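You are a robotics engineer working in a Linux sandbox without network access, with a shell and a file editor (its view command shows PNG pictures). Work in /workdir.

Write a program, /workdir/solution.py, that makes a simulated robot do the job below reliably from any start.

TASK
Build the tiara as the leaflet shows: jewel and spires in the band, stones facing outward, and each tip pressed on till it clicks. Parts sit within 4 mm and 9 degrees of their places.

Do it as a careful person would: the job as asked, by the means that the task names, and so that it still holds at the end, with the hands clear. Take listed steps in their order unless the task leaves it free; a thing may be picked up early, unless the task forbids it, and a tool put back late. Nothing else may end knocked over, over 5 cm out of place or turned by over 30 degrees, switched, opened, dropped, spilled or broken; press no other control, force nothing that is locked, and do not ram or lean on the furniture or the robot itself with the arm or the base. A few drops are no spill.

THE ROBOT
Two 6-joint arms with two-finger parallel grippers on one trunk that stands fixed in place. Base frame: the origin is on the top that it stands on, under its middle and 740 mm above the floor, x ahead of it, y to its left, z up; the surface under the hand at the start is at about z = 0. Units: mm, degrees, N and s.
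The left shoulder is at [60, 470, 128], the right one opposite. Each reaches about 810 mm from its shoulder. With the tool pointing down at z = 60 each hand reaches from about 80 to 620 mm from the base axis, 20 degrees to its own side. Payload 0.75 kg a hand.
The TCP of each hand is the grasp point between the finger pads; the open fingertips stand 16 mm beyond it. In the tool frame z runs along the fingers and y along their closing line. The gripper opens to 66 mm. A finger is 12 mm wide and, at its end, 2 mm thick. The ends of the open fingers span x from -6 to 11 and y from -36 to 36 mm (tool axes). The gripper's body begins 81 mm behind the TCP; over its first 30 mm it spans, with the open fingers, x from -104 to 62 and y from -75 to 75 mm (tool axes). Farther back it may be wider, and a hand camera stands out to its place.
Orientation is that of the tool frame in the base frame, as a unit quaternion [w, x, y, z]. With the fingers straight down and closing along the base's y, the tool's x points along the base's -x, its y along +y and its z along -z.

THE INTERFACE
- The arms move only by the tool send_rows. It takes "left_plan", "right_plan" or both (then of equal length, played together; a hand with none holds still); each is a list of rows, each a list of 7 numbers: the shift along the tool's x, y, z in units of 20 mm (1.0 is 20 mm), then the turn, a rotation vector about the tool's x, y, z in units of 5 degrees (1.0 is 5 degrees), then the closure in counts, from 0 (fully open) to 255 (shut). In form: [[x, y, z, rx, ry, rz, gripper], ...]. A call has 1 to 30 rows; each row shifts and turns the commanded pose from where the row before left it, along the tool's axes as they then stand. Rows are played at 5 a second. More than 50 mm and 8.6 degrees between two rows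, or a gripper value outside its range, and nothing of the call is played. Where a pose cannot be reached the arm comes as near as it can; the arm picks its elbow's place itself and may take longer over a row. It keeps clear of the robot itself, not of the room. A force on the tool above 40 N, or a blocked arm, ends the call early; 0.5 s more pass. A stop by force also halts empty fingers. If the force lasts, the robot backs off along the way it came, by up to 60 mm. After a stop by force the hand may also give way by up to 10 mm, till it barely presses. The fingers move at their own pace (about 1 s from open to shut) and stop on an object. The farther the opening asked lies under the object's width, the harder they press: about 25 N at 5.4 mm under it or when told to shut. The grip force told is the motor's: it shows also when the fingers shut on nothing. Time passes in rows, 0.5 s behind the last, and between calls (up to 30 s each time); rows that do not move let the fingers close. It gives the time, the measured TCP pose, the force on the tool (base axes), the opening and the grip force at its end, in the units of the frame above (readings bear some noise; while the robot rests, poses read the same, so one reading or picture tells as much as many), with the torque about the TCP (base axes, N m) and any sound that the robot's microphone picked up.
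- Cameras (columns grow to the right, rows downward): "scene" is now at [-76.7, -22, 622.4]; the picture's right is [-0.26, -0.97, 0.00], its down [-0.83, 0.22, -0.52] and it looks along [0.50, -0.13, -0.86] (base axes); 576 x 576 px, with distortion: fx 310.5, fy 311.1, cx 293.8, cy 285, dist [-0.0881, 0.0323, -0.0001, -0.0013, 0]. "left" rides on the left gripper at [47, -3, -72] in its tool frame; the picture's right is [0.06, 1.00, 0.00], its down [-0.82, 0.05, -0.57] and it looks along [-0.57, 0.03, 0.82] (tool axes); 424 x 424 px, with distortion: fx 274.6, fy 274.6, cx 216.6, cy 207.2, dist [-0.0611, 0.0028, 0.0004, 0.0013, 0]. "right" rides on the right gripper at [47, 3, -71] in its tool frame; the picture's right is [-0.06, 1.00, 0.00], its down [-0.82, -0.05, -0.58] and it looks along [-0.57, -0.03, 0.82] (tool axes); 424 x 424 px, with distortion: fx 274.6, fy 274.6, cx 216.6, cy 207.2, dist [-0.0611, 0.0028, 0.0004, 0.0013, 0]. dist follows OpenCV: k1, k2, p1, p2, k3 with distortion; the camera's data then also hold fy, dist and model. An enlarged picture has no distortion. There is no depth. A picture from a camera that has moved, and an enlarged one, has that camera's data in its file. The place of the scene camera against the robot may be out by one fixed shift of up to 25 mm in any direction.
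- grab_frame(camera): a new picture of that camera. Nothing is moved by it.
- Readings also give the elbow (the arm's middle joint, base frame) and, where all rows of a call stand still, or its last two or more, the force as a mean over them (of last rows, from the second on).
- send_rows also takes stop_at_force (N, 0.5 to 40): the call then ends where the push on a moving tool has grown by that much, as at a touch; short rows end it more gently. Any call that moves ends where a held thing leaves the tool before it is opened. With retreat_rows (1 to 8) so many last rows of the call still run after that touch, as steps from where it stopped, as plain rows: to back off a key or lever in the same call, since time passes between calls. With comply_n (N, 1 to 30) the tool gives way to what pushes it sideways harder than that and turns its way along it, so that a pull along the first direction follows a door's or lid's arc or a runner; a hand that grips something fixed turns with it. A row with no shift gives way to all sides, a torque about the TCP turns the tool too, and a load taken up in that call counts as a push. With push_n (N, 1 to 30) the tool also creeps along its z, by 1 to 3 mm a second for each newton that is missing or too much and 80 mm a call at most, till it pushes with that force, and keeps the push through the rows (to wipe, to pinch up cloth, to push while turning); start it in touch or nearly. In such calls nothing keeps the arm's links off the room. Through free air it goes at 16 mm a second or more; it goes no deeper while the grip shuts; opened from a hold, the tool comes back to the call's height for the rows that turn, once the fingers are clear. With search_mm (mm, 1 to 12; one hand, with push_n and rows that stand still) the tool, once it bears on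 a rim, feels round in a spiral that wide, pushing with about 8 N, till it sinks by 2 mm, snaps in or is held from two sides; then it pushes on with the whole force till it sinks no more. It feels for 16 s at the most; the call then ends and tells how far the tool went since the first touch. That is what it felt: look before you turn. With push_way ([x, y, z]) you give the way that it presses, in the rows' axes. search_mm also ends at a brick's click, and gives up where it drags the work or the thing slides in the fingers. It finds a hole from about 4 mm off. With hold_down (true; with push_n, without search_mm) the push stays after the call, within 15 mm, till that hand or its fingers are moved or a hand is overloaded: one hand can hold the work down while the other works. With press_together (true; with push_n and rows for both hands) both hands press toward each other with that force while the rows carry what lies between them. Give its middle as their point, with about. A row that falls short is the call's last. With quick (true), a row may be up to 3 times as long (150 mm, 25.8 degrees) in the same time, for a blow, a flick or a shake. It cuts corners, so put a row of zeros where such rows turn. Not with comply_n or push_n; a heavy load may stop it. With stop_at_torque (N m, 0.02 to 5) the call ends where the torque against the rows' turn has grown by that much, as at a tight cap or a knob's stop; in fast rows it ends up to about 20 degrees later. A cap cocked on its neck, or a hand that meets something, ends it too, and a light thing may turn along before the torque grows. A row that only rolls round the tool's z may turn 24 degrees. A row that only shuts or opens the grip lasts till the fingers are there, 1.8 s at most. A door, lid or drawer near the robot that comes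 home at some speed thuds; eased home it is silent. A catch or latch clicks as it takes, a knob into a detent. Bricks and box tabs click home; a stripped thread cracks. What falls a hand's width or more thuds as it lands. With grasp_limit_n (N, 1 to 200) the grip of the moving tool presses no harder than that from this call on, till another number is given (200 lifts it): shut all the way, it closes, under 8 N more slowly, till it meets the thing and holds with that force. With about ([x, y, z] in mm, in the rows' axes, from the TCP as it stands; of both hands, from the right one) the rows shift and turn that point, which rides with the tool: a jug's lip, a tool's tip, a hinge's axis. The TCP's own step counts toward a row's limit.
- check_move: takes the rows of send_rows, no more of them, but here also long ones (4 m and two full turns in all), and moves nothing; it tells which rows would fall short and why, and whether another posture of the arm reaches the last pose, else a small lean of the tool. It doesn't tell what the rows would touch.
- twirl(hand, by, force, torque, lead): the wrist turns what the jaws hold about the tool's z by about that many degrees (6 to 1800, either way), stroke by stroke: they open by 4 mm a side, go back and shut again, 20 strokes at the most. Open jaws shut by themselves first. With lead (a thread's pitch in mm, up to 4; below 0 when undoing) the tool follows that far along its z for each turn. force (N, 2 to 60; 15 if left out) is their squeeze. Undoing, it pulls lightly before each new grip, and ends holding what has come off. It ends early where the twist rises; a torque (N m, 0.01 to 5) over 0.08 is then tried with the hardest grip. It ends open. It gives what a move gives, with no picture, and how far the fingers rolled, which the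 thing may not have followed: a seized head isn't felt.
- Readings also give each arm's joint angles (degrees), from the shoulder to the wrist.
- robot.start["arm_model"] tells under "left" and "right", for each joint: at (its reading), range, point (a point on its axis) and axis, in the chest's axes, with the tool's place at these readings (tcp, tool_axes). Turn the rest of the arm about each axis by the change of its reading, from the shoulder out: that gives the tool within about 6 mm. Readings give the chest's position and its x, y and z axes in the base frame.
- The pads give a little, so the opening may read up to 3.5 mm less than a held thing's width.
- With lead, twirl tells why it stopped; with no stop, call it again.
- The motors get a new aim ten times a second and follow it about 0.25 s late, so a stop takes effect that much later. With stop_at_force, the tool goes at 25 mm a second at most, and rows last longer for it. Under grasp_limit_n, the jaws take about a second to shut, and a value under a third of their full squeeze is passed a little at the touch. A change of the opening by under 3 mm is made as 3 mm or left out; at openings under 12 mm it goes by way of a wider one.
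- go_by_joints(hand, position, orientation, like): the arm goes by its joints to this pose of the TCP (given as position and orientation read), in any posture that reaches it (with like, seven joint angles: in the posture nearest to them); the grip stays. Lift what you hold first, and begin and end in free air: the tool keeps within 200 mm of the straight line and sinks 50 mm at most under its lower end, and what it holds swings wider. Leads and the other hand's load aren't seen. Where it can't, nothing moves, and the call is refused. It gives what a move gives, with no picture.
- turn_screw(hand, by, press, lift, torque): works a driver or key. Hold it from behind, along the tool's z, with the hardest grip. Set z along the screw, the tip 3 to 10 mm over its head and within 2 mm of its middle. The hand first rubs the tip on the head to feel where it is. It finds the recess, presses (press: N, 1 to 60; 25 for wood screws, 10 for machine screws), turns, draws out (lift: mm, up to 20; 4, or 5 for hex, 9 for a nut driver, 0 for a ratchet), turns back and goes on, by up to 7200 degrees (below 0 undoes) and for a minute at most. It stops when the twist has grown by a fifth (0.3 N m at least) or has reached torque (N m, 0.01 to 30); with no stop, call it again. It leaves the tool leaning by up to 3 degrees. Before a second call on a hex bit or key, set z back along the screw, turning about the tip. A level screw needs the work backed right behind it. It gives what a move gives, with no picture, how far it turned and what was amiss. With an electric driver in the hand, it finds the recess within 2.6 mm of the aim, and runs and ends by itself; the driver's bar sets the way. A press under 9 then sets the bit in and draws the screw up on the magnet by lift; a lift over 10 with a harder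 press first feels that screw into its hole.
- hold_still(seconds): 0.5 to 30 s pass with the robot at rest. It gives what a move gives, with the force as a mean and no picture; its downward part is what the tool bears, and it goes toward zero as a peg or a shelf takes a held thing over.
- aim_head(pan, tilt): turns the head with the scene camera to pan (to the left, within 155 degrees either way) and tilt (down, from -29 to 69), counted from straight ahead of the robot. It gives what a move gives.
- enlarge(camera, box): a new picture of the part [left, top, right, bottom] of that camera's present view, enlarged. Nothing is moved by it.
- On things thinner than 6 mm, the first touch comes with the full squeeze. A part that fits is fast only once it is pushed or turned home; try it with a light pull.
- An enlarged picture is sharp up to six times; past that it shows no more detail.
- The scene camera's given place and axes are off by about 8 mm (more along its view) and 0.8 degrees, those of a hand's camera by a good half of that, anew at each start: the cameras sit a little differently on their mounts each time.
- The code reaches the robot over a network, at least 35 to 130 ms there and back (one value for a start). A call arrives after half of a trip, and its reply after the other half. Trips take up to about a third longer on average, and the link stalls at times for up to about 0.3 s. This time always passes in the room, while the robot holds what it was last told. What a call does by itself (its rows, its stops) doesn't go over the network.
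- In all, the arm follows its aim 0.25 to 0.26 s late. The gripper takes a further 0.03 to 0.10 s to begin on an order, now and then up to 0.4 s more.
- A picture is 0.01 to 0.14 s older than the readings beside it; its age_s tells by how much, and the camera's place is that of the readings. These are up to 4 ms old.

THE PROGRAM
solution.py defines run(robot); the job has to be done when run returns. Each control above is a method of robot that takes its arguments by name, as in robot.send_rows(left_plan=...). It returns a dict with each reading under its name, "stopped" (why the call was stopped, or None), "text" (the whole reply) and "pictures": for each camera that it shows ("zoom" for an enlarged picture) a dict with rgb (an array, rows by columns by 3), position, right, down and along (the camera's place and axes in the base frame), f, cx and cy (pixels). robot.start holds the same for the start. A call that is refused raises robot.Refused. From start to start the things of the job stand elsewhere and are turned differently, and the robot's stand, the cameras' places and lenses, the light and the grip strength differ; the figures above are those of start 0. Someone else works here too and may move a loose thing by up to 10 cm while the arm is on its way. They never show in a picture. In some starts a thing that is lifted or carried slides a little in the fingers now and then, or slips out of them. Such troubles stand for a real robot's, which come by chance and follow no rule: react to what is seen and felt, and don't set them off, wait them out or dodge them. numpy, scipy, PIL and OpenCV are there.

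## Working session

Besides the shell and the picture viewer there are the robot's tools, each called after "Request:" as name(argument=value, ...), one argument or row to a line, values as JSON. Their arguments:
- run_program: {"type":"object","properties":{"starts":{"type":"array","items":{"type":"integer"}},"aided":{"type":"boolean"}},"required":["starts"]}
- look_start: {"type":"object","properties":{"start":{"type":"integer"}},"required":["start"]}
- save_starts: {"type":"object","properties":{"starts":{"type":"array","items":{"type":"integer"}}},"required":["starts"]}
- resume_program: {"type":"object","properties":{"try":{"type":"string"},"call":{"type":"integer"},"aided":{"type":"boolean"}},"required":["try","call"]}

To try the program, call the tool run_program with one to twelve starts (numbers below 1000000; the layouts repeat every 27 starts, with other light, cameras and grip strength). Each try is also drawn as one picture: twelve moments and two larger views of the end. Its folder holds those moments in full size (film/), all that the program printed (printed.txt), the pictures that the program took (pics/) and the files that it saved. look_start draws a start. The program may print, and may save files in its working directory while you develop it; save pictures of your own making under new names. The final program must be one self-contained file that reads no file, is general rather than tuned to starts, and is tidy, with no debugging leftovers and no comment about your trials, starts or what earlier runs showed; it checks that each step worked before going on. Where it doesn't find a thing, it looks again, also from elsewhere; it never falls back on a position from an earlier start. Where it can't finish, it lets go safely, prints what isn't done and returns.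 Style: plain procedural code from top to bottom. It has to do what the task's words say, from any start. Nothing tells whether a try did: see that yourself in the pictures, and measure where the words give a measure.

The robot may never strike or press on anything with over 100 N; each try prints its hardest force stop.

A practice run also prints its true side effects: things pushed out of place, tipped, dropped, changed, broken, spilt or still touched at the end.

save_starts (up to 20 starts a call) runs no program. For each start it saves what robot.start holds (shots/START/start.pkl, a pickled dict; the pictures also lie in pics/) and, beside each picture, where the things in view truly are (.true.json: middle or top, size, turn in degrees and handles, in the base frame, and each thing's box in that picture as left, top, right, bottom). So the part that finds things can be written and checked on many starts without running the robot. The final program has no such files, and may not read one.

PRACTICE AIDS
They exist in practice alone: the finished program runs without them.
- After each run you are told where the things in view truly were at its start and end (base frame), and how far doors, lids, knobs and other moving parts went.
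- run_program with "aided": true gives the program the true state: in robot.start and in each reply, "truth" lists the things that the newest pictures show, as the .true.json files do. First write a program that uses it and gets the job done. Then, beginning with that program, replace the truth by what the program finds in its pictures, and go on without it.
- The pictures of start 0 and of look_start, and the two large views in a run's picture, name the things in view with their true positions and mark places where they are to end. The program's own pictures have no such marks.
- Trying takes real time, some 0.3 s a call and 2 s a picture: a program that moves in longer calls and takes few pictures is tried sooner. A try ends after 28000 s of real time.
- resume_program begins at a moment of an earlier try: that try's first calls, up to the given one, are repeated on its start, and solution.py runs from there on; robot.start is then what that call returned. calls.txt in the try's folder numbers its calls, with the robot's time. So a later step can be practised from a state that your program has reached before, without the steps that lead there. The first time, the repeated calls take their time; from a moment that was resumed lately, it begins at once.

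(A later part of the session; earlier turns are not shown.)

```bash
cd /workdir; cat src/20_cam.py src/40_fit.py src/dbg.py; cat tools/env.py tools/ed.py t29.py
```

```text
# ---------------------------------------------------------------- cameras

def project(view, points):
    p = carry(inverse(view.pose), points)
    return p[..., :2] / np.maximum(p[..., 2:], 1) * view.f + view.centre


def rays(view, pixels):
    flat = (np.asarray(pixels, float) - view.centre) / view.f
    return unit(np.concatenate([flat, np.ones_like(flat[..., :1])], -1) @ view.pose[:3, :3].T)


def on_level(view, pixels, z):
    """Where the lines of sight through these pixels meet the level plane at height z."""
    ray, eye = rays(view, pixels), view.pose[:3, 3]
    return eye + ray * (z - eye[2]) / np.minimum(ray[..., 2:], -1e-3)


def sample(image, pixels):
    flat = np.asarray(pixels, np.float32).reshape(-1, 2)
    width = min(len(flat), 1024) or 1
    grid = np.vstack([flat, np.zeros((-len(flat) % width + width, 2), np.float32)]).reshape(-1, width, 2)
    values = cv2.remap(image, grid, None, cv2.INTER_LINEAR, borderMode=cv2.BORDER_REPLICATE)
    return values.reshape(-1, *image.shape[2:])[:len(flat)].reshape(np.shape(pixels)[:-1] + image.shape[2:])


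def in_picture(view, pixels, margin=4):
    return ((pixels > margin) & (pixels < len(view.rgb) - 1 - margin)).all(-1)


def camera_pose(cell, arm, q=None):
    """Where the arm's camera truly is; with no arm, the scene camera."""
    return cell.scene_pose if arm is None else tool_of(arm, q) @ arm.mount


def look(cell, arm, point=None, span=0.0):
    """A picture without distortion: the whole view, or enlarged to span mm around a point."""
    name = arm.name if arm else 'scene'
    lens = cell.robot.start['pictures'][name]
    size = len(lens['rgb'])
    box = [0, 0, size, size]
    if point is not None:
        p = carry(inverse(camera_pose(cell, arm)), point)
        flat = p[:2] / max(p[2], 1)
        radius = min(flat @ flat, 1.5)
        middle = flat * (1 + lens['dist'][0] * radius + lens['dist'][1] * radius ** 2) * lens['f']
        half = np.clip(span / 2 * lens['f'] / max(p[2], 1), size / 12, size / 2)
        middle = np.clip(middle + [lens['cx'], lens['cy']], half, size - half)
        box = [int(round(edge)) for edge in (*(middle - half), *(middle + half))]
    picture = cell.robot.enlarge(camera=name, box=box)['pictures']['zoom']
    view = Record(arm=arm, rgb=np.asarray(picture['rgb'], np.float32), f=picture['f'], q=None, gradients=None,
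                  centre=np.array([picture['cx'], picture['cy']]), wood=wood_hue(np.asarray(lens['rgb']) + 6.0))
    if arm:
        view.q = joints_for(Record(bent_links=arm.links), picture_pose(picture) @ inverse(arm.given_mount), arm.q)
        view.q = arm.q if view.q is None else view.q
    view.pose = camera_pose(cell, arm, view.q)
    view.limbs = [limb for each in cell.arms for limb in limbs(each) if each is not arm or limb.name == 'finger']
    log_view(cell, view)  #DBG
    return view


def wood_hue(rgb):
    """The blueness of the table's wood, the least blue of the bright things in a wide picture, and its brightness."""
    blue, light = np.log(rgb[..., 2] / rgb[..., 0]), rgb.mean(2)
    bright = light >= min(80, np.percentile(light, 90))
    wood = np.percentile(blue[bright], 10)
    return wood, np.median(light[bright & (blue <= wood + 0.1)])


def hue_maps(view):
    """How much bluer than the table's wood each pixel is, and how bright against that wood."""
    rgb = cv2.GaussianBlur(view.rgb, (0, 0), 1.0) + 6
    blue, light = wood_hue(rgb)
    return np.log(rgb[..., 2] / rgb[..., 0]) - blue, rgb.mean(2) / light


def colours(view):
    """For each pixel, from 0 to 1: whether it is pink, and whether it is white or silver."""
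    red, green, blue = np.log(cv2.GaussianBlur(view.rgb, (0, 0), 1.0) + 6).transpose(2, 0, 1)
    pink = np.clip(np.minimum(red - green - 0.3, red + blue - 2 * green - 0.1) / 0.2, 0, 1)
    bluer = blue - red - view.wood[0]
    lighter = green - np.log(view.wood[1])
    pale = np.clip(np.min([bluer - 0.08, 0.75 - bluer, lighter - bluer + 1.2], axis=0) / 0.12, 0, 1)
    return np.dstack([pink, pale * (1 - pink)])


# ---------------------------------------------------------------- finding a known shape by its edges

def hidden(points, eye, things, margin):
    """Which points the things, grown by the margin, hide from the eye."""
    result = np.zeros(len(points), bool)
    if not len(points):
        return result
    middle = points.mean(0)
    axis, radius = unit(middle - eye), np.linalg.norm(points - middle, axis=1).max()
    for thing in things:
        offset = carry(thing.pose, thing.shape.middle) - eye
        if np.linalg.norm(offset - axis * (offset @ axis)) > radius + np.linalg.norm(thing.shape.half):
            continue
        back = inverse(thing.pose)
        local, source = carry(back, points), carry(back, eye)
        sight = unit(local - source)
        for solid in thing.shape.solids:
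            near = np.flatnonzero(np.linalg.norm(np.cross(sight, solid.middle - source), axis=1) < solid.radius + 2)
            if len(near):
                at_point = local[near] @ solid.planes[:, :3].T + solid.planes[:, 3] - margin
                slope = solid.planes[:, :3] @ source + solid.planes[:, 3] - margin - at_point + 1e-9
                crossing = -at_point / slope
                enter = np.where(slope < 0, crossing, 0).max(1)
                result[near] |= np.maximum(enter, 0) < np.where(slope > 0, crossing, 1).min(1).clip(None, 1)
    return result


def visible_edges(view, thing, others):
    """Indices of the thing's edge points that should show in this view."""
    form, eye = thing.shape, view.pose[:3, 3]
    facing = (form.faces * unit(carry(inverse(thing.pose), eye) - form.points)[:, None]).sum(2)
    index = np.flatnonzero((facing.max(1) > 0) & ((facing.min(1) < 0) | form.crease))
    index = index[in_picture(view, project(view, carry(thing.pose, form.points[index])))]
    index = index[::len(index) // 700 + 1]
    points = carry(thing.pose, form.points[index])
    return index[~hidden(points, eye, [thing], -0.03) & ~hidden(points, eye, others + view.limbs, 0.3)]


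def edge_peaks(view, pixels, normals, reach):
    """The strength (0 to 1) and the exact offset of edges along each pixel's normal, at every whole offset."""
    if view.gradients is None:
        soft = cv2.GaussianBlur(np.sqrt(view.rgb + 10) * 22, (0, 0), 0.9)
        gx, gy = cv2.Sobel(soft, -1, 1, 0) / 8, cv2.Sobel(soft, -1, 0, 1) / 8
        view.gradients = np.dstack([(gx * gx).mean(2), (gx * gy).mean(2), (gy * gy).mean(2)])
    steps = np.arange(-reach - 1, reach + 2)
    xx, xy, yy = sample(view.gradients, pixels[:, None] + steps[:, None] * normals[:, None]).transpose(2, 0, 1)
    nx, ny = normals.T[..., None]
    across = np.maximum(xx * nx * nx + 2 * xy * nx * ny + yy * ny * ny, 0)
    clarity = np.clip((across - 4 * (xx + yy - across)) / (across + 12), 0, 1)[:, 1:-1]
    before, here, after = (np.sqrt(across[:, k:len(steps) - 2 + k]) for k in range(3))
    offsets = steps[1:-1] + np.clip((after - before) / (4 * here - 2 * before - 2 * after + 1e-6), -0.5, 0.5)
    return clarity * (here > before) * (here >= after), offsets


def edge_table(views, thing, indices, spread, slack, reach=None):
    """Edges near the thing's outline in all views, and how the outline moves with each unknown."""
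    rates, places = [], []
    for k, (view, index) in enumerate(zip(views, indices)):
        points = carry(thing.pose, thing.shape.points[index])
        pixels = project(view, points)
        ahead = project(view, points + 0.1 * thing.shape.tangents[index] @ thing.pose[:3, :3].T)
        normals = unit(ahead - pixels) @ [[0, 1], [-1, 0]]
        rate = np.zeros((len(index), spread.shape[1] + 2 * len(views)))
        rate[:, :spread.shape[1]] = pixel_rates(view, points, normals, thing.pose[:3, 3]) @ spread
        scale = view.f / np.linalg.norm(thing.pose[:3, 3] - view.pose[:3, 3])
        rate[:, spread.shape[1] + 2 * k:][:, :2] = normals * scale * slack
        rates.append(rate)
        places.append((view, pixels, normals))
    rates = np.vstack(rates)
    reach = reach or int(min(3 * np.linalg.norm(rates, axis=1).max() + 4, 90))
    strengths, offsets = zip(*[edge_peaks(*place, reach) for place in places])
    return rates, np.vstack(strengths), np.vstack(offsets)


def settle(rates, strengths, offsets, guess, base, widths):
    """Pulls the outline onto the nearest edges. The unknowns count from base, in units of their spread."""
    rows = np.arange(len(rates))
    for width in widths:
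        misses = offsets - (rates @ guess)[:, None]
        fitness = strengths * np.exp(-0.5 * (misses / width) ** 2)
        best = fitness.argmax(1)
        weights = fitness[rows, best] / (2 * width ** 2 + 1)
        total = rates.T @ (rates * weights[:, None]) + np.eye(len(guess))
        guess = guess + np.linalg.solve(total, rates.T @ (weights * misses[rows, best]) - guess - base)
    return guess, fitness.max(1)


def freedom(axes, shifts, turns, pivot=(0, 0, 0)):
    """The ways in which a pose may be off: shifts along and turns about the axes, round a pivot offset from it."""
    axes = axes[:3, :3]
    return np.block([[axes * shifts, np.cross(pivot, axes.T).T * RAD * turns], [0 * axes, axes * turns]])


def fit(views, thing, others, spread, slack=0.15):
    """Moves the thing to where its edges show in the views. Gives the share of them that is borne out."""
    others, thing.support = [each for each in others if each is not thing], 0.0
    indices = [visible_edges(view, thing, others) for view in views]
    if sum(map(len, indices)) < 12:
        return 0.0
    rates, strengths, offsets = edge_table(views, thing, indices, spread, slack)
    reach, size = strengths.shape[1] // 2, rates.shape[1]
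    width = max(reach / 14, 1.2)
    few = np.arange(0, len(rates), len(rates) // 200 + 1)
    blurred = np.minimum(gaussian_filter1d(strengths[few], width, axis=1) * width * 2.5, 1)
    blurred[:, [0, -1]] = 0
    guesses = np.random.default_rng(0).normal(size=(3000, size)) * np.linspace(0, 1.3, 3000)[:, None] ** 0.25
    columns = np.clip(np.rint(guesses @ rates[few].T).astype(int) + reach, 0, 2 * reach)
    scores = blurred[np.arange(len(few)), columns].mean(1)
    trials = [settle(rates, strengths, offsets, guesses[k], 0, np.geomspace(2 * width, 1.2, 6))
              for k in [0, *np.argsort(-scores)[:7]]]
    step = max(trials, key=lambda trial: trial[1].mean() - 0.002 * trial[0] @ trial[0])[0]
    start, unknowns, count = thing.pose, np.zeros(size), spread.shape[1]
    for widths in ((2.5, 1.8, 1.3), (1.5, 1.1, 1.0)):
        unknowns[:count] += step[:count]
        thing.pose = nudged(start, spread @ unknowns[:count])
        indices = [visible_edges(view, thing, others) for view in views]
        if sum(map(len, indices)) < 12:
            return 0.0
        table = edge_table(views, thing, indices, spread, slack, int(6 + 40 * slack))
        step, fitness = settle(*table, step * (np.arange(size) >= count), unknowns, widths)
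    thing.pose = nudged(start, spread @ (unknowns + step)[:count])
    for view, slip in zip(views, step[count:].reshape(-1, 2) * slack):
        view.slip = slip
    thing.support = (fitness - 0.25).sum()
    log_fit(views, thing, indices, fitness, start, step[count:] * slack)  #DBG
    return fitness.mean()


import pickle, time
np.set_printoptions(precision=2, suppress=True, linewidth=200)
DBG = Record(moves=[], views=[], lines=[], tag='', calls=0, t0=time.time(), keep=True)
def note(*a):
    if a[0] in ('TROUBLE', 'PLAN'): snapshot()
    DBG.lines.append('[%d v%d] ' % (DBG.calls, len(DBG.views)) + ' '.join(str(x) for x in a))
def log_move(cell, arm, reply):
    cell.last = arm
    DBG.moves.append(dict(call=DBG.calls, tag=DBG.tag, arm=arm.name, aim=arm.aim.copy(), q=arm.q.copy(), bias=arm.bias.copy(), tool=tool_of(arm), force=arm.force, opening=arm.opening, time=reply['time'], grip_force=reply[arm.name + '_grip_force'], extra={k: v for k, v in reply.items() if k != 'text' and not k.startswith(('left', 'right', 'chest', 'head ', 'pictures', 'time'))}))
    if reply['stopped']: note('STOP', reply['stopped'])
    for line in reply['text'].split('\n'):
        if not line.startswith(('left', 'right', 'chest', 'head ', 'time')): note('TEXT', line)
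def log_view(cell, view):
    view.index = len(DBG.views)
    DBG.views.append(dict(call=DBG.calls, tag=DBG.tag, arm=view.arm and view.arm.name, f=view.f, centre=view.centre, q=view.q, pose=view.pose.copy(), opening=view.arm and view.arm.opening, arms=[(a.q.copy(), a.opening) for a in cell.arms], mount=view.arm and view.arm.mount.copy()))
    DBG.views[-1]['png'] = cv2.imencode('.jpg', view.rgb.astype(np.uint8)[:, :, ::-1], [cv2.IMWRITE_JPEG_QUALITY, 98, cv2.IMWRITE_JPEG_SAMPLING_FACTOR, cv2.IMWRITE_JPEG_SAMPLING_FACTOR_444])[1]
def plain(x):
    if isinstance(x, Record): return {k: plain(v) for k, v in vars(x).items() if k not in ('robot', 'reply', 'shape', 'rgb', 'gradients', 'limbs', 'last', 'last_fit', 'close_ups')} | {'__rec': 1}
    if isinstance(x, (list, tuple)): return [plain(v) for v in x]
    return x
def dump(cell):
    open('notes.txt', 'w').write('\n'.join(DBG.lines) + '\nreal %.0f s\n' % (time.time() - DBG.t0))
    start = dict(cell.robot.start)
    pickle.dump(dict(moves=DBG.moves, views=DBG.views, fits=DBG.fits, cell=plain(cell), start=start, snaps=DBG.snaps), open('log.pkl', 'wb'))
DBG.fits = []
def log_fit(views, thing, indices, fitness, start, slack):
    DBG.last_fit = dict(views=[v.index for v in views], poses=[v.pose.copy() for v in views], name=getattr(thing, 'name', ''), pose=thing.pose.copy(), start=start, points=[carry(thing.pose, thing.shape.points[i]).astype(np.float32) for i in indices], fitness=fitness.astype(np.float16), slack=slack)
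    if DBG.last_fit['name'] in TIPS and __import__('sys')._getframe(2).f_code.co_name == 'fit_resting_tip':
        thing.last_fit = DBG.last_fit; return
    DBG.fits.append(DBG.last_fit)
    if DBG.keep: note('fit', len(DBG.fits) - 1, DBG.last_fit['name'], 'views', DBG.last_fit['views'], 'n', [len(i) for i in indices], 'score %.2f' % fitness.mean(), 'moved', gap_between(start, thing.pose), 'slack %.2f' % np.abs(slack).max())
def state(tag, cell, arm, target):
    note(tag, 'err', gap_between(target, tool_of(arm)), 'F', arm.force, 'w', arm.opening, cell.reply[arm.name + '_grip_force'], 'q', arm.q.round())

DBG.snaps = {}
RESUME = None
class Saver(pickle.Pickler):
    def persistent_id(self, x):
        if isinstance(x, Counted): return 'robot'
        if x is getattr(DBG.cell, 'reply', 0): return 'reply'
        if isinstance(x, Record):
            if hasattr(x, 'rgb'): return 'view'
            return next((k for k, v in SHAPES.items() if v is x), None)
class Loader(pickle.Unpickler):
    def persistent_load(self, k):
        return SHAPES.get(k)
def snapshot():
    import io
    f = io.BytesIO(); Saver(f).dump(DBG.cell); DBG.snaps[DBG.calls] = f.getvalue()
def restore(cell):
    import io
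    DBG.cell = cell
    if RESUME:
        robot = cell.robot
        if RESUME[1] in DBG.old.get('snaps', ()):
            vars(cell).update(vars(Loader(io.BytesIO(DBG.old['snaps'][RESUME[1]])).load())); cell.robot = robot
            for part in cell.parts: part.close_ups = []
        else:
            take_reply(cell, robot.hold_still(seconds=0.5))
            for arm in cell.arms:
                arm.aim = aim_for(arm, arm.q, 0, 0); align_aim(cell, arm)
class Counted:
    def __init__(self, robot):
        self.robot, self.start, self.Refused = robot, robot.start, robot.Refused
    def __getattr__(self, name):
        def call(**options):
            DBG.calls += 1
            return getattr(self.robot, name)(**options)
        return call
_run = run
def run(robot):
    robot = Counted(robot)
    if RESUME:
        DBG.old = pickle.load(open('/workdir/runs/%s/log.pkl' % RESUME[0], 'rb')); robot.start = DBG.old['start']; DBG.calls = RESUME[1]
    try:
        _run(robot)
    finally:
        dump(DBG.cell)
# loads the program's sources into one namespace for offline work
import sys, pickle, glob, json, os, time
sys.path.insert(0,'/workdir/tools')
for _f in sorted(glob.glob('/workdir/src/[0-9]*.py'))+['/workdir/src/dbg.py']:
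    exec(compile(open(_f).read(), _f, 'exec'))
from mont import mont
def unplain(x):
    if isinstance(x, dict) and x.get('__rec'): return Record(**{k: unplain(v) for k, v in x.items() if k != '__rec'})
    if isinstance(x, list): return [unplain(v) for v in x]
    return x
def load(d):
    L = pickle.load(open(d + '/log.pkl', 'rb'))
    cell = L['cell'] if isinstance(L['cell'], Record) else unplain(L['cell'])
    cell.left, cell.right = cell.arms
    cell.robot = Record(start=L['start']); cell.scene_given = getattr(cell, 'scene_given', picture_pose(L['start']['pictures']['scene'])); cell.setbacks = 0; cell.duds = []
    views = []; W = {}
    for i, v in enumerate(L['views']):
        r = Record(**v); r.index = i; r.limbs = [l for a, (q, w) in zip(cell.arms, v.get('arms', ())) for l in limbs(a, q, w) if a.name != v['arm'] or l.name == 'finger']; r.arm = getattr(cell, v['arm']) if v['arm'] else None
        r.wood = wood_hue(np.asarray(L['start']['pictures'][v['arm'] or 'scene']['rgb']) + 6.0) if i < 1000 and (v['arm'] or 'scene') not in W else W[v['arm'] or 'scene']; W[v['arm'] or 'scene'] = r.wood
        views.append(r)
    cell.fits = L.get('fits')
    for p in getattr(cell, 'parts', []) + getattr(cell, 'fixtures', []): p.shape = SHAPES[p.name]; p.missing = getattr(p, 'missing', False)
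    return cell, views, L['moves']
def pic(v):
    v.rgb = cv2.imdecode(v.png, 1)[:, :, ::-1].astype(np.float32); return v
def plane(v, T, xr, yr, g=0.05, grid=2):
    """picture laid on the xy plane of pose T, with a grid; x to the right, y up"""
    xs = np.arange(xr[0], xr[1], g); ys = np.arange(yr[1], yr[0], -g)
    x, y = np.meshgrid(xs, ys)
    px = project(v, carry(T, np.dstack([x, y, 0 * x]))).astype(np.float32)
    im = cv2.remap(pic(v).rgb, px, None, cv2.INTER_CUBIC).clip(0, 255).astype(np.uint8)[:, :, ::-1].copy()
    o = im.copy()
    for a in np.arange(np.ceil(xr[0] / grid) * grid, xr[1], grid):
        c = int(round((a - xr[0]) / g)); cv2.line(o, (c, 0), (c, 9999), (0, 255, 0), 1); cv2.putText(im, '%g' % a, (c + 2, 12), 0, 0.38, (0, 255, 255), 1); cv2.putText(o, '%g' % a, (c + 2, 12), 0, 0.38, (0, 255, 255), 1)
    for a in np.arange(np.ceil(yr[0] / grid) * grid, yr[1], grid):
        c = int(round((yr[1] - a) / g)); cv2.line(o, (0, c), (9999, c), (0, 255, 0), 1); cv2.putText(im, '%g' % a, (2, c - 2), 0, 0.38, (0, 255, 255), 1); cv2.putText(o, '%g' % a, (2, c - 2), 0, 0.38, (0, 255, 255), 1)
    return cv2.addWeighted(im, 0.7, o, 0.3, 0)
def side(ims, out='/workdir/v/s.png'):
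    h = max(i.shape[0] for i in ims)
    cv2.imwrite(out, np.hstack([np.vstack([i, np.zeros((h - len(i), i.shape[1], 3), np.uint8)]) for i in ims]))
def triangulate(vs, pxs):
    A = np.zeros((3, 3)); b = np.zeros(3)
    for v, p in zip(vs, pxs):
        r = rays(v, np.array(p, float)); M = np.eye(3) - np.outer(r, r); A += M; b += M @ v.pose[:3, 3]
    return np.linalg.solve(A, b)
def pic(v):
    if getattr(v,'rgb',None) is None: v.rgb = cv2.imdecode(v.png, 1)[:, :, ::-1].astype(np.float32); v.gradients = None
    return v
def draw(V, *fits, k=2, crop=False):
    """pictures of the fits' views with the model's points: green where borne out"""
    ims = {}
    for F in fits:
        n = 0
        for i, P, pts in zip(F['views'], F['poses'], F['points']):
            v = pic(V[i]); v = Record(**vars(v)); v.pose = P
            if i not in ims:
                ims[i] = cv2.resize(v.rgb[:, :, ::-1].astype(np.uint8), None, fx=k, fy=k, interpolation=cv2.INTER_CUBIC)
                cv2.putText(ims[i], '%d %s %.2f' % (i, F['name'], F['fitness'].mean()), (3, 14), 0, 0.5, (0, 255, 255), 1)
            for p, f in zip(project(v, pts), F['fitness'][n:]):
                cv2.circle(ims[i], tuple(int(c) for c in np.round(((p + 0.5) * k - 0.5) * 16)), 14, (0, 255, 0) if f > 0.4 else (0, 0, 255), -1, cv2.LINE_AA, 4)
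            n += len(pts)
    return list(ims.values())
def tune(score, params, steps, rounds=3, show=True):
    """coordinate search; params dict, steps dict"""
    best = score(params)
    for r in range(rounds):
        for k, s in steps.items():
            s = s * 0.5 ** r
            for sign in (1, -1):
                ok = False
                for _ in range(6):
                    p = dict(params); p[k] += sign * s; v = score(p)
                    if v <= best: break
                    best, params, ok = v, p, True
                if ok: break
        if show: print('%.3f' % best, {k: round(float(v), 2) for k, v in params.items()})
    score(params)
    return params
class Still:
    """a robot that only gives enlargements of its start pictures"""
    def __init__(s, n): s.start = pickle.load(open('/workdir/shots/%d/start.pkl' % n, 'rb')); s.n = n
    def enlarge(s, camera, box):
        p = s.start['pictures'][camera]; n = len(p['rgb']); k = n / (box[2] - box[0])
        K = np.array([[p['f'], 0, p['cx']], [0, p.get('fy', p['f']), p['cy']], [0, 0, 1]])
        K2 = np.array([[p['f'] * k, 0, (p['cx'] - box[0] + .5) * k - .5], [0, p['f'] * k, (p['cy'] - box[1] + .5) * k - .5], [0, 0, 1]])
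        return {'pictures': {'zoom': dict(p, rgb=cv2.undistort(np.array(p['rgb']), K, np.array(p['dist']), None, K2), f=K2[0, 0], cx=K2[0, 2], cy=K2[1, 2])}}
def truth(n): return json.load(open(glob.glob('/workdir/shots/%d/pics/*scene.true.json' % n)[0]))['things']
def still_cell(n):
    robot = Still(n); cell = Record(robot=robot, scene_given=picture_pose(robot.start['pictures']['scene']), setbacks=0, duds=[])
    cell.left, cell.right = cell.arms = [make_arm(robot, 'left'), make_arm(robot, 'right')]
    start_filter(cell); return cell
def sub(f,a,b):
    f=f if '/' in f or f.endswith('.py') else __import__('glob').glob('/workdir/src/%s*.py'%f)[0]
    s=open(f).read(); assert s.count(a)>=1,(f,a); open(f,'w').write(s.replace(a,b))
def func(f,name,text):
    """replaces a whole top-level function"""
    import re
    f=__import__('glob').glob('/workdir/src/%s*.py'%f)[0]; s=open(f).read()
    m=re.search(r'^def %s\(.*?(?=^\S|\Z)'%name,s,re.S|re.M); assert m,name
    open(f,'w').write(s[:m.start()]+(text.strip('\n')+'\n\n\n' if text.strip() else '')+s[m.end():])
exec(open('/workdir/tools/env.py').read())
import io, resource, cProfile, pstats
def snap(d, call=None):
    L=pickle.load(open(d+'/log.pkl','rb')); S=L['snaps']
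    c=Loader(io.BytesIO(S[call or min(S)])).load(); c.robot=Record(start=L['start']); return c
if __name__=='__main__':
    cell=snap(sys.argv[1]); t=time.time()
    pr=cProfile.Profile(); pr.enable(); s=choose_site(cell); pr.disable()
    print(time.time()-t, resource.getrusage(0).ru_maxrss/1e3)
    pstats.Stats(pr).sort_stats('cumtime').print_stats(14)
```

```bash
cd /workdir; cat t34.py t35.py; cat src/10_arm.py; grep -n "limbs" src/*.py tools/*.py | grep -v "^src/10" | cut -c1-170
```

```text
exec(open('/workdir/t29.py').read().split("if __name__")[0])
c,V,M=load('runs/026_start75'); s=snap('runs/026_start75',389)
part=[p for p in s.parts if p.name=='front jewel'][0]; known=others_than(s,part)
f=c.fits[120]
for ids in ([167,168,169],[103,104,105,107],[167,168,169,104]):
    views=[pic(V[i]) for i in ids]
    t=thing('front jewel',f['pose']); o=[]
    for shift in (3,3,2,1,1):
        o.append('%.2f'%fit(views,t,known,lying_leeway(t,shift),0.3))
    print(ids,o,carry(t.pose,t.shape.middle),t.pose[:3,0],t.pose[:3,2],lowest(t))
side(draw(V,DBG.fits[-1],k=1)[:3]+[cv2.resize(draw(V,DBG.fits[-1],k=1)[3],(300,300))])
exec(open('/workdir/t29.py').read().split("if __name__")[0])
c=snap('runs/026_start67',791)
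tip=min(loose_tips(c),key=lambda t:np.linalg.norm(head_of(t)[:2]-(328,-300)))
print(head_of(tip),tip.pose[:3,2])
spots = free_spots(c, tip, c.right.links[0][:3, 3] * [1, 1, 0] + 300 * heading(27), 340); print(spots)
cloud, slanted = cloud_of(others_than(c, tip)), grasp_at(Z * HEAD, 0, 45, 24, 0)
for spot in spots:
    print([round(float(best_pose(c, c.right, alike_poses(tip, at_rest(c, tip.name, spot, 90, az).pose), slanted, cloud, -1)[0]),1) for az in range(0,360,30)])
    print([round(float(p.ease),1) if (p:=plan_move(c,tip,[at_rest(c, tip.name, spot, 90, az).pose])) else None for az in range(0,360,30)])
c=snap('runs/026_start83',787)
for tip in loose_tips(c):
    if tip.name[0]!='c': continue
    print(head_of(tip),tip.pose[:3,2],[round(float(distance_to(w,head_of(tip)))) for w in c.walls])
    cloud=cloud_of(others_than(c,tip)); R=[]
    for g in grasps_for(tip)+tight_grasps():
        for at in alike_poses(tip,tip.pose):
            T=at@g.tool; e=reach_ease(c.right,T)
            if e>0 and (q:=joints_for(c.right,T)) is not None:
                b=limbs(c.right,q,g.opening); qa=joints_for(c.right,raised(T,36),q)
                r=(e,2*clearance(c,b[:2],cloud,2)+1.5,(clearance(c,b[2:],cloud,16)-4)/2,(wall_room(c,c.right,qa)-6)/2)
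                R.append((round(min(r),1),np.round(r,1).tolist(),int(np.arccos(-T[2,2])/RAD),g.opening,[round(wall_room(c,c.right,joints_for(c.right,raised(T,h),q))) for h in (0,15,25)]))
    for r in sorted(R,reverse=True)[:4]: print('  ',r)
    for r in sorted(R,key=lambda r:-min(r[1][:3]))[:4]: print('  *',r)
# ---------------------------------------------------------------- arms

JOINT_AXES = (Z, Y, Y, Z, Y, Z)
JOINT_READINGS = [0, 1, 3, 4, 5, 6]
COMPLIANCE = np.array([0, 0.105, 0.105, 0.6, 0.37, 0])      # degrees for each N m
FRICTION = np.array([0.27, 0.21, 0.15, 0.11, 0.10, 0.29])   # degrees, without load
LOAD_FRICTION = np.array([0, 0.05, 0.05, 0.12, 0.08, 0])    # degrees for each N m
FULL_OPENING = 66.5
ROW_LIMITS = (46, 8)


def picture_pose(picture):
    return frame(picture['position'], picture['right'], picture['along'])


def make_arm(robot, name):
    """An arm's links, from its model. Joint angles of the left arm are mirrored into those of a right one."""
    start = robot.start
    model = start['arm_model'][name]
    sign = 1 if name == 'right' else -1
    mirror = np.array([sign, 1, 1, sign, 1, sign])
    q = np.array(model['at'])[JOINT_READINGS] * mirror
    point = np.array(model['point'])
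    upper = pose(turn=-Y * q[1])[:3, :3] @ pose(turn=-Z * q[0])[:3, :3] @ (point[3] - point[1])
    links = [point[1] + np.round(start['chest position']), 0 * Z, upper * [1, 0, 1],
             Z * np.linalg.norm(point[5] - point[3]), 0 * Z, 0 * Z, Z * np.linalg.norm(model['tcp'] - point[5])]
    arm = Record(name=name, mirror=mirror, links=[pose(link) for link in links], q=q, grip=0, opening=FULL_OPENING,
                 bias=np.full(6, 0.06), bias_variance=np.full(6, 0.02), load=None)
    arm.bent_links = list(arm.links)
    take_readings(arm, start)
    arm.aim = arm.q.copy()
    arm.given_mount = inverse(chain(arm.links, arm.q)[-1]) @ picture_pose(start['pictures'][name])
    arm.mount = arm.given_mount
    return arm


def chain(links, q):
    """The frames of the six joints, each before its own turn, and that of the tool."""
    frames = [links[0]]
    for axis, angle, link in zip(JOINT_AXES, q, links[1:]):
        frames.append(frames[-1] @ pose(turn=axis * angle) @ link)
    return frames


def jacobian(frames, point):
    """How a point that rides on the tool shifts and turns with each degree of each joint."""
    axes = np.array([f[:3, :3] @ axis for f, axis in zip(frames, JOINT_AXES)])
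    origins = np.array([f[:3, 3] for f in frames[:6]])
    return np.vstack([np.cross(axes, point - origins).T * RAD, axes.T])


def nominal_joints(arm, target):
    """Joint angles for a pose as the motors read it, with the elbow up, or None if it is out of reach."""
    upper, fore = arm.links[2][:3, 3], arm.links[3][2, 3]
    wrist = target[:3, 3] - target[:3, 2] * arm.links[6][2, 3] - arm.links[0][:3, 3]
    length, span = np.linalg.norm(upper), np.linalg.norm(wrist)
    if not 40 < span < length + fore - 1:
        return None
    rise = np.arctan2(np.hypot(wrist[0], wrist[1]), wrist[2])
    shoulder = rise - np.arccos((length ** 2 + span ** 2 - fore ** 2) / (2 * length * span))
    bend = np.pi - np.arccos((length ** 2 + fore ** 2 - span ** 2) / (2 * length * fore))
    offset = np.arctan2(upper[0], upper[2])
    q = np.array([np.arctan2(wrist[1], wrist[0]), shoulder - offset, bend + offset]) / RAD
    r = (pose(turn=Z * q[0]) @ pose(turn=Y * (q[1] + q[2])))[:3, :3].T @ target[:3, :3]
    return np.r_[q, np.array([np.arctan2(r[1, 2], r[0, 2]), np.arccos(np.clip(r[2, 2], -1, 1)),
                              np.arctan2(r[2, 1], -r[2, 0])]) / RAD]


def joints_for(arm, target, near=None):
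    """Joint readings at which the tool truly has this pose, or None."""
    q = nominal_joints(arm, target) if near is None else near
    if q is None:
        return None
    for _ in range(12):
        frames = chain(arm.bent_links, q)
        miss = gap_between(frames[-1], target)
        if np.abs(miss).max() < 0.02:
            return q
        step = np.linalg.lstsq(jacobian(frames, frames[-1][:3, 3]), miss, rcond=1e-4)[0]
        q = q + step / max(1, np.abs(step).max() / 15)
    return None


def tool_of(arm, q=None):
    return chain(arm.bent_links, arm.q if q is None else q)[-1]


def take_readings(arm, reply):
    """Merges the rounded readings of joints, elbow and tool into finer joint angles."""
    name = arm.name
    arm.readings = list(reply[name + '_joint angles'])
    q = np.array(arm.readings)[JOINT_READINGS] * arm.mirror
    frames = chain(arm.links, q)
    tool, elbow = frames[-1][:3, 3], frames[2][:3, 3]
    rows = np.vstack([np.eye(6) / 0.035, jacobian(frames, tool)[:3] / 0.08,
                      jacobian(frames, elbow)[:3] * [1, 1, 0, 0, 0, 0] / 0.1])
    misses = np.r_[np.zeros(6), (reply[name + '_position'] - tool) / 0.08, (reply[name + '_elbow'] - elbow) / 0.1]
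    arm.q = q + np.linalg.lstsq(rows, misses, rcond=None)[0]
    arm.opening = reply[name + '_width']
    arm.force = np.array(reply[name + '_force'])  #DBG


def take_reply(cell, reply):
    cell.reply = reply  #DBG
    cell.sounds += str(reply.get('heard', ''))
    for arm in cell.arms:
        take_readings(arm, reply)


def play(cell, arm, aims, opening=None, **options):
    """Sends the motors through these joint aims, one row each. Tells why the arm stopped early, if it did."""
    if opening is not None:
        arm.grip = int(np.clip(round(255 * (1 - opening / FULL_OPENING)), 0, 255))
    rows, last = [], chain(arm.links, arm.aim)[-1]
    for aim in aims:
        target = chain(arm.links, aim)[-1]
        step = inverse(last) @ target
        rows.append([*map(float, step[:3, 3] / 20), *map(float, turn_of(step) / 5), arm.grip])
        last = target
    for first in range(0, len(rows), 30):
        reply = cell.robot.send_rows(**{arm.name + '_plan': rows[first:first + 30]}, **options)
        arm.aim = aims[min(first + 30, len(rows)) - 1].copy()
        take_reply(cell, reply)
        log_move(cell, arm, reply)  #DBG
        if reply['stopped']:
            arm.aim = aim_for(arm, arm.q, 0, 0)
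            return reply['stopped']
    return None


def align_aim(cell, arm):
    """Gives the motors the pose that they are believed to aim at, since rows only add to their aim."""
    target = chain(arm.links, arm.aim)[-1]
    orientation = np.roll(Rotation.from_matrix(target[:3, :3]).as_quat(), 1)
    try:
        reply = cell.robot.go_by_joints(hand=arm.name, position=target[:3, 3].tolist(),
                                        orientation=orientation.tolist(), like=arm.readings)
    except cell.robot.Refused as refusal:
        note('REFUSED', refusal)  #DBG
        return
    take_reply(cell, reply)
    log_move(cell, arm, reply)  #DBG


def in_steps(arm, start, end, stride):
    """Joint aims from start to end, so close that the tool goes about stride mm at most in a row."""
    frames = chain(arm.links, (start + end) / 2)
    change = jacobian(frames, frames[-1][:3, 3]) @ (end - start)
    turn = np.abs(end - start)
    count = int(max(np.linalg.norm(change[:3]) / stride, turn[:3].max() / stride * 8,
                    (np.linalg.norm(change[3:]) + turn.max()) / 2 / min(6, stride / 2))) + 1
    while True:
        aims = np.linspace(start, end, count + 1)
        tools = [chain(arm.links, aim)[-1] for aim in aims]
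        if all(is_near(before, after, *ROW_LIMITS) for before, after in zip(tools, tools[1:])):
            return list(aims[1:])
        count += 1


def aim_for(arm, q, way, push):
    """The aim at which the soft joints come to rest at q, going this way and pushing down with this force."""
    frames = chain(arm.links, q)
    elbow, wrist, hand, finger = (-jacobian(frames, point)[2] / RAD / 1000 for point in (
        frames[2][:3, 3], frames[4][:3, 3], *carry(frames[6], [-115 * Z, 12 * Z])))
    torque = 11.3 * elbow * [1, 1, 1, 0, 0, 0] + 4.5 * wrist + 12 * hand - push * finger
    way = np.clip(way + push * finger * 4, -1, 1) if push else way
    return q - arm.bias - COMPLIANCE * torque + (FRICTION + LOAD_FRICTION * np.abs(torque)) * way


def follow(cell, arm, path, strides=30, opening=None, free=True, push=0.0):
    """Moves through these joint readings. In free air it learns from where the joints come to rest."""
    aims, last, here = [], arm.aim, arm.q
    if min(wall_room(cell, arm, q) for q in path) < min(wall_room(cell, arm, here) - 1, 2):
        raise Trouble('the %s arm has no room for its move' % arm.name)
    for q, stride in zip(path, np.broadcast_to(strides, len(path))):
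        way = np.clip((q - here) / 0.06, -1, 1)
        aim = aim_for(arm, q, way, push)
        aims += in_steps(arm, last, aim, stride) + [aim] * int(stride > 15)
        last, here = aim, q
    stopped = play(cell, arm, aims + [last], opening)
    if stopped:
        align_aim(cell, arm)
        raise Trouble(stopped)
    if free and not is_near(tool_of(arm), tool_of(arm, here), 14, 3.5):
        note('SHORT', arm.q - here)  #DBG
        arm.aim = aim_for(arm, arm.q, 0, 0)
        align_aim(cell, arm)
        raise Trouble('the %s arm fell short of its goal' % arm.name)
    arm.bias_variance = np.minimum(arm.bias_variance + 0.0005 + len(aims) * 0.0002, 0.02)
    if free:
        gain = (np.abs(way) == 1) * arm.bias_variance / (arm.bias_variance + 0.02)
        arm.bias = np.clip(arm.bias + gain * (arm.q - here), -0.6, 0.7)
        arm.bias_variance = arm.bias_variance * (1 - gain)
src/20_cam.py:57:    view.limbs = [limb for each in cell.arms for limb in limbs(each) if each is not arm or limb.name == 'finger']
src/40_fit.py:36:    return index[~hidden(points, eye, [thing], -0.03) & ~hidden(points, eye, others + view.limbs, 0.3)]
src/50_room.py:71:def limbs(arm, q=None, opening=None):
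src/50_room.py:102:    return cloud_of(others_than(cell, arm.load) + limbs(other_arm(cell, arm)))
src/50_room.py:125:    points = cloud_of(limbs(arm, q)[4:])
src/55_find.py:49:    seen = seen[~hidden(spots[seen] + 7 * rays(view, pixels[seen]), view.pose[:3, 3], view.limbs + known, 1.0)]
src/55_find.py:123:        inside[inside] = ~hidden(points[inside], view.pose[:3, 3], known + view.limbs, 1.5)
src/55_find.py:196:        seen = in_picture(view, pixels) & ~hidden(points, eye, others_than(cell, part) + view.limbs, 1)
src/60_move.py:9:    things = limbs(arm, q, opening)
src/65_plan.py:95:            body = limbs(arm, q, grasp.opening)
src/70_setup.py:20:        view.limbs = []
src/80_work.py:32:    ends = cloud_of(limbs(arm, joints_for(arm, target), plan.grasp.opening)[:2])
src/dbg.py:18:    if isinstance(x, Record): return {k: plain(v) for k, v in vars(x).items() if k not in ('robot', 'reply', 'shape', 'rgb', 'gradients', 'limbs', 'last', '
tools/env.py:18:        r = Record(**v); r.index = i; r.limbs = [l for a, (q, w) in zip(cell.arms, v.get('arms', ())) for l in limbs(a, q, w) if a.name != v['arm'] or l.n
```

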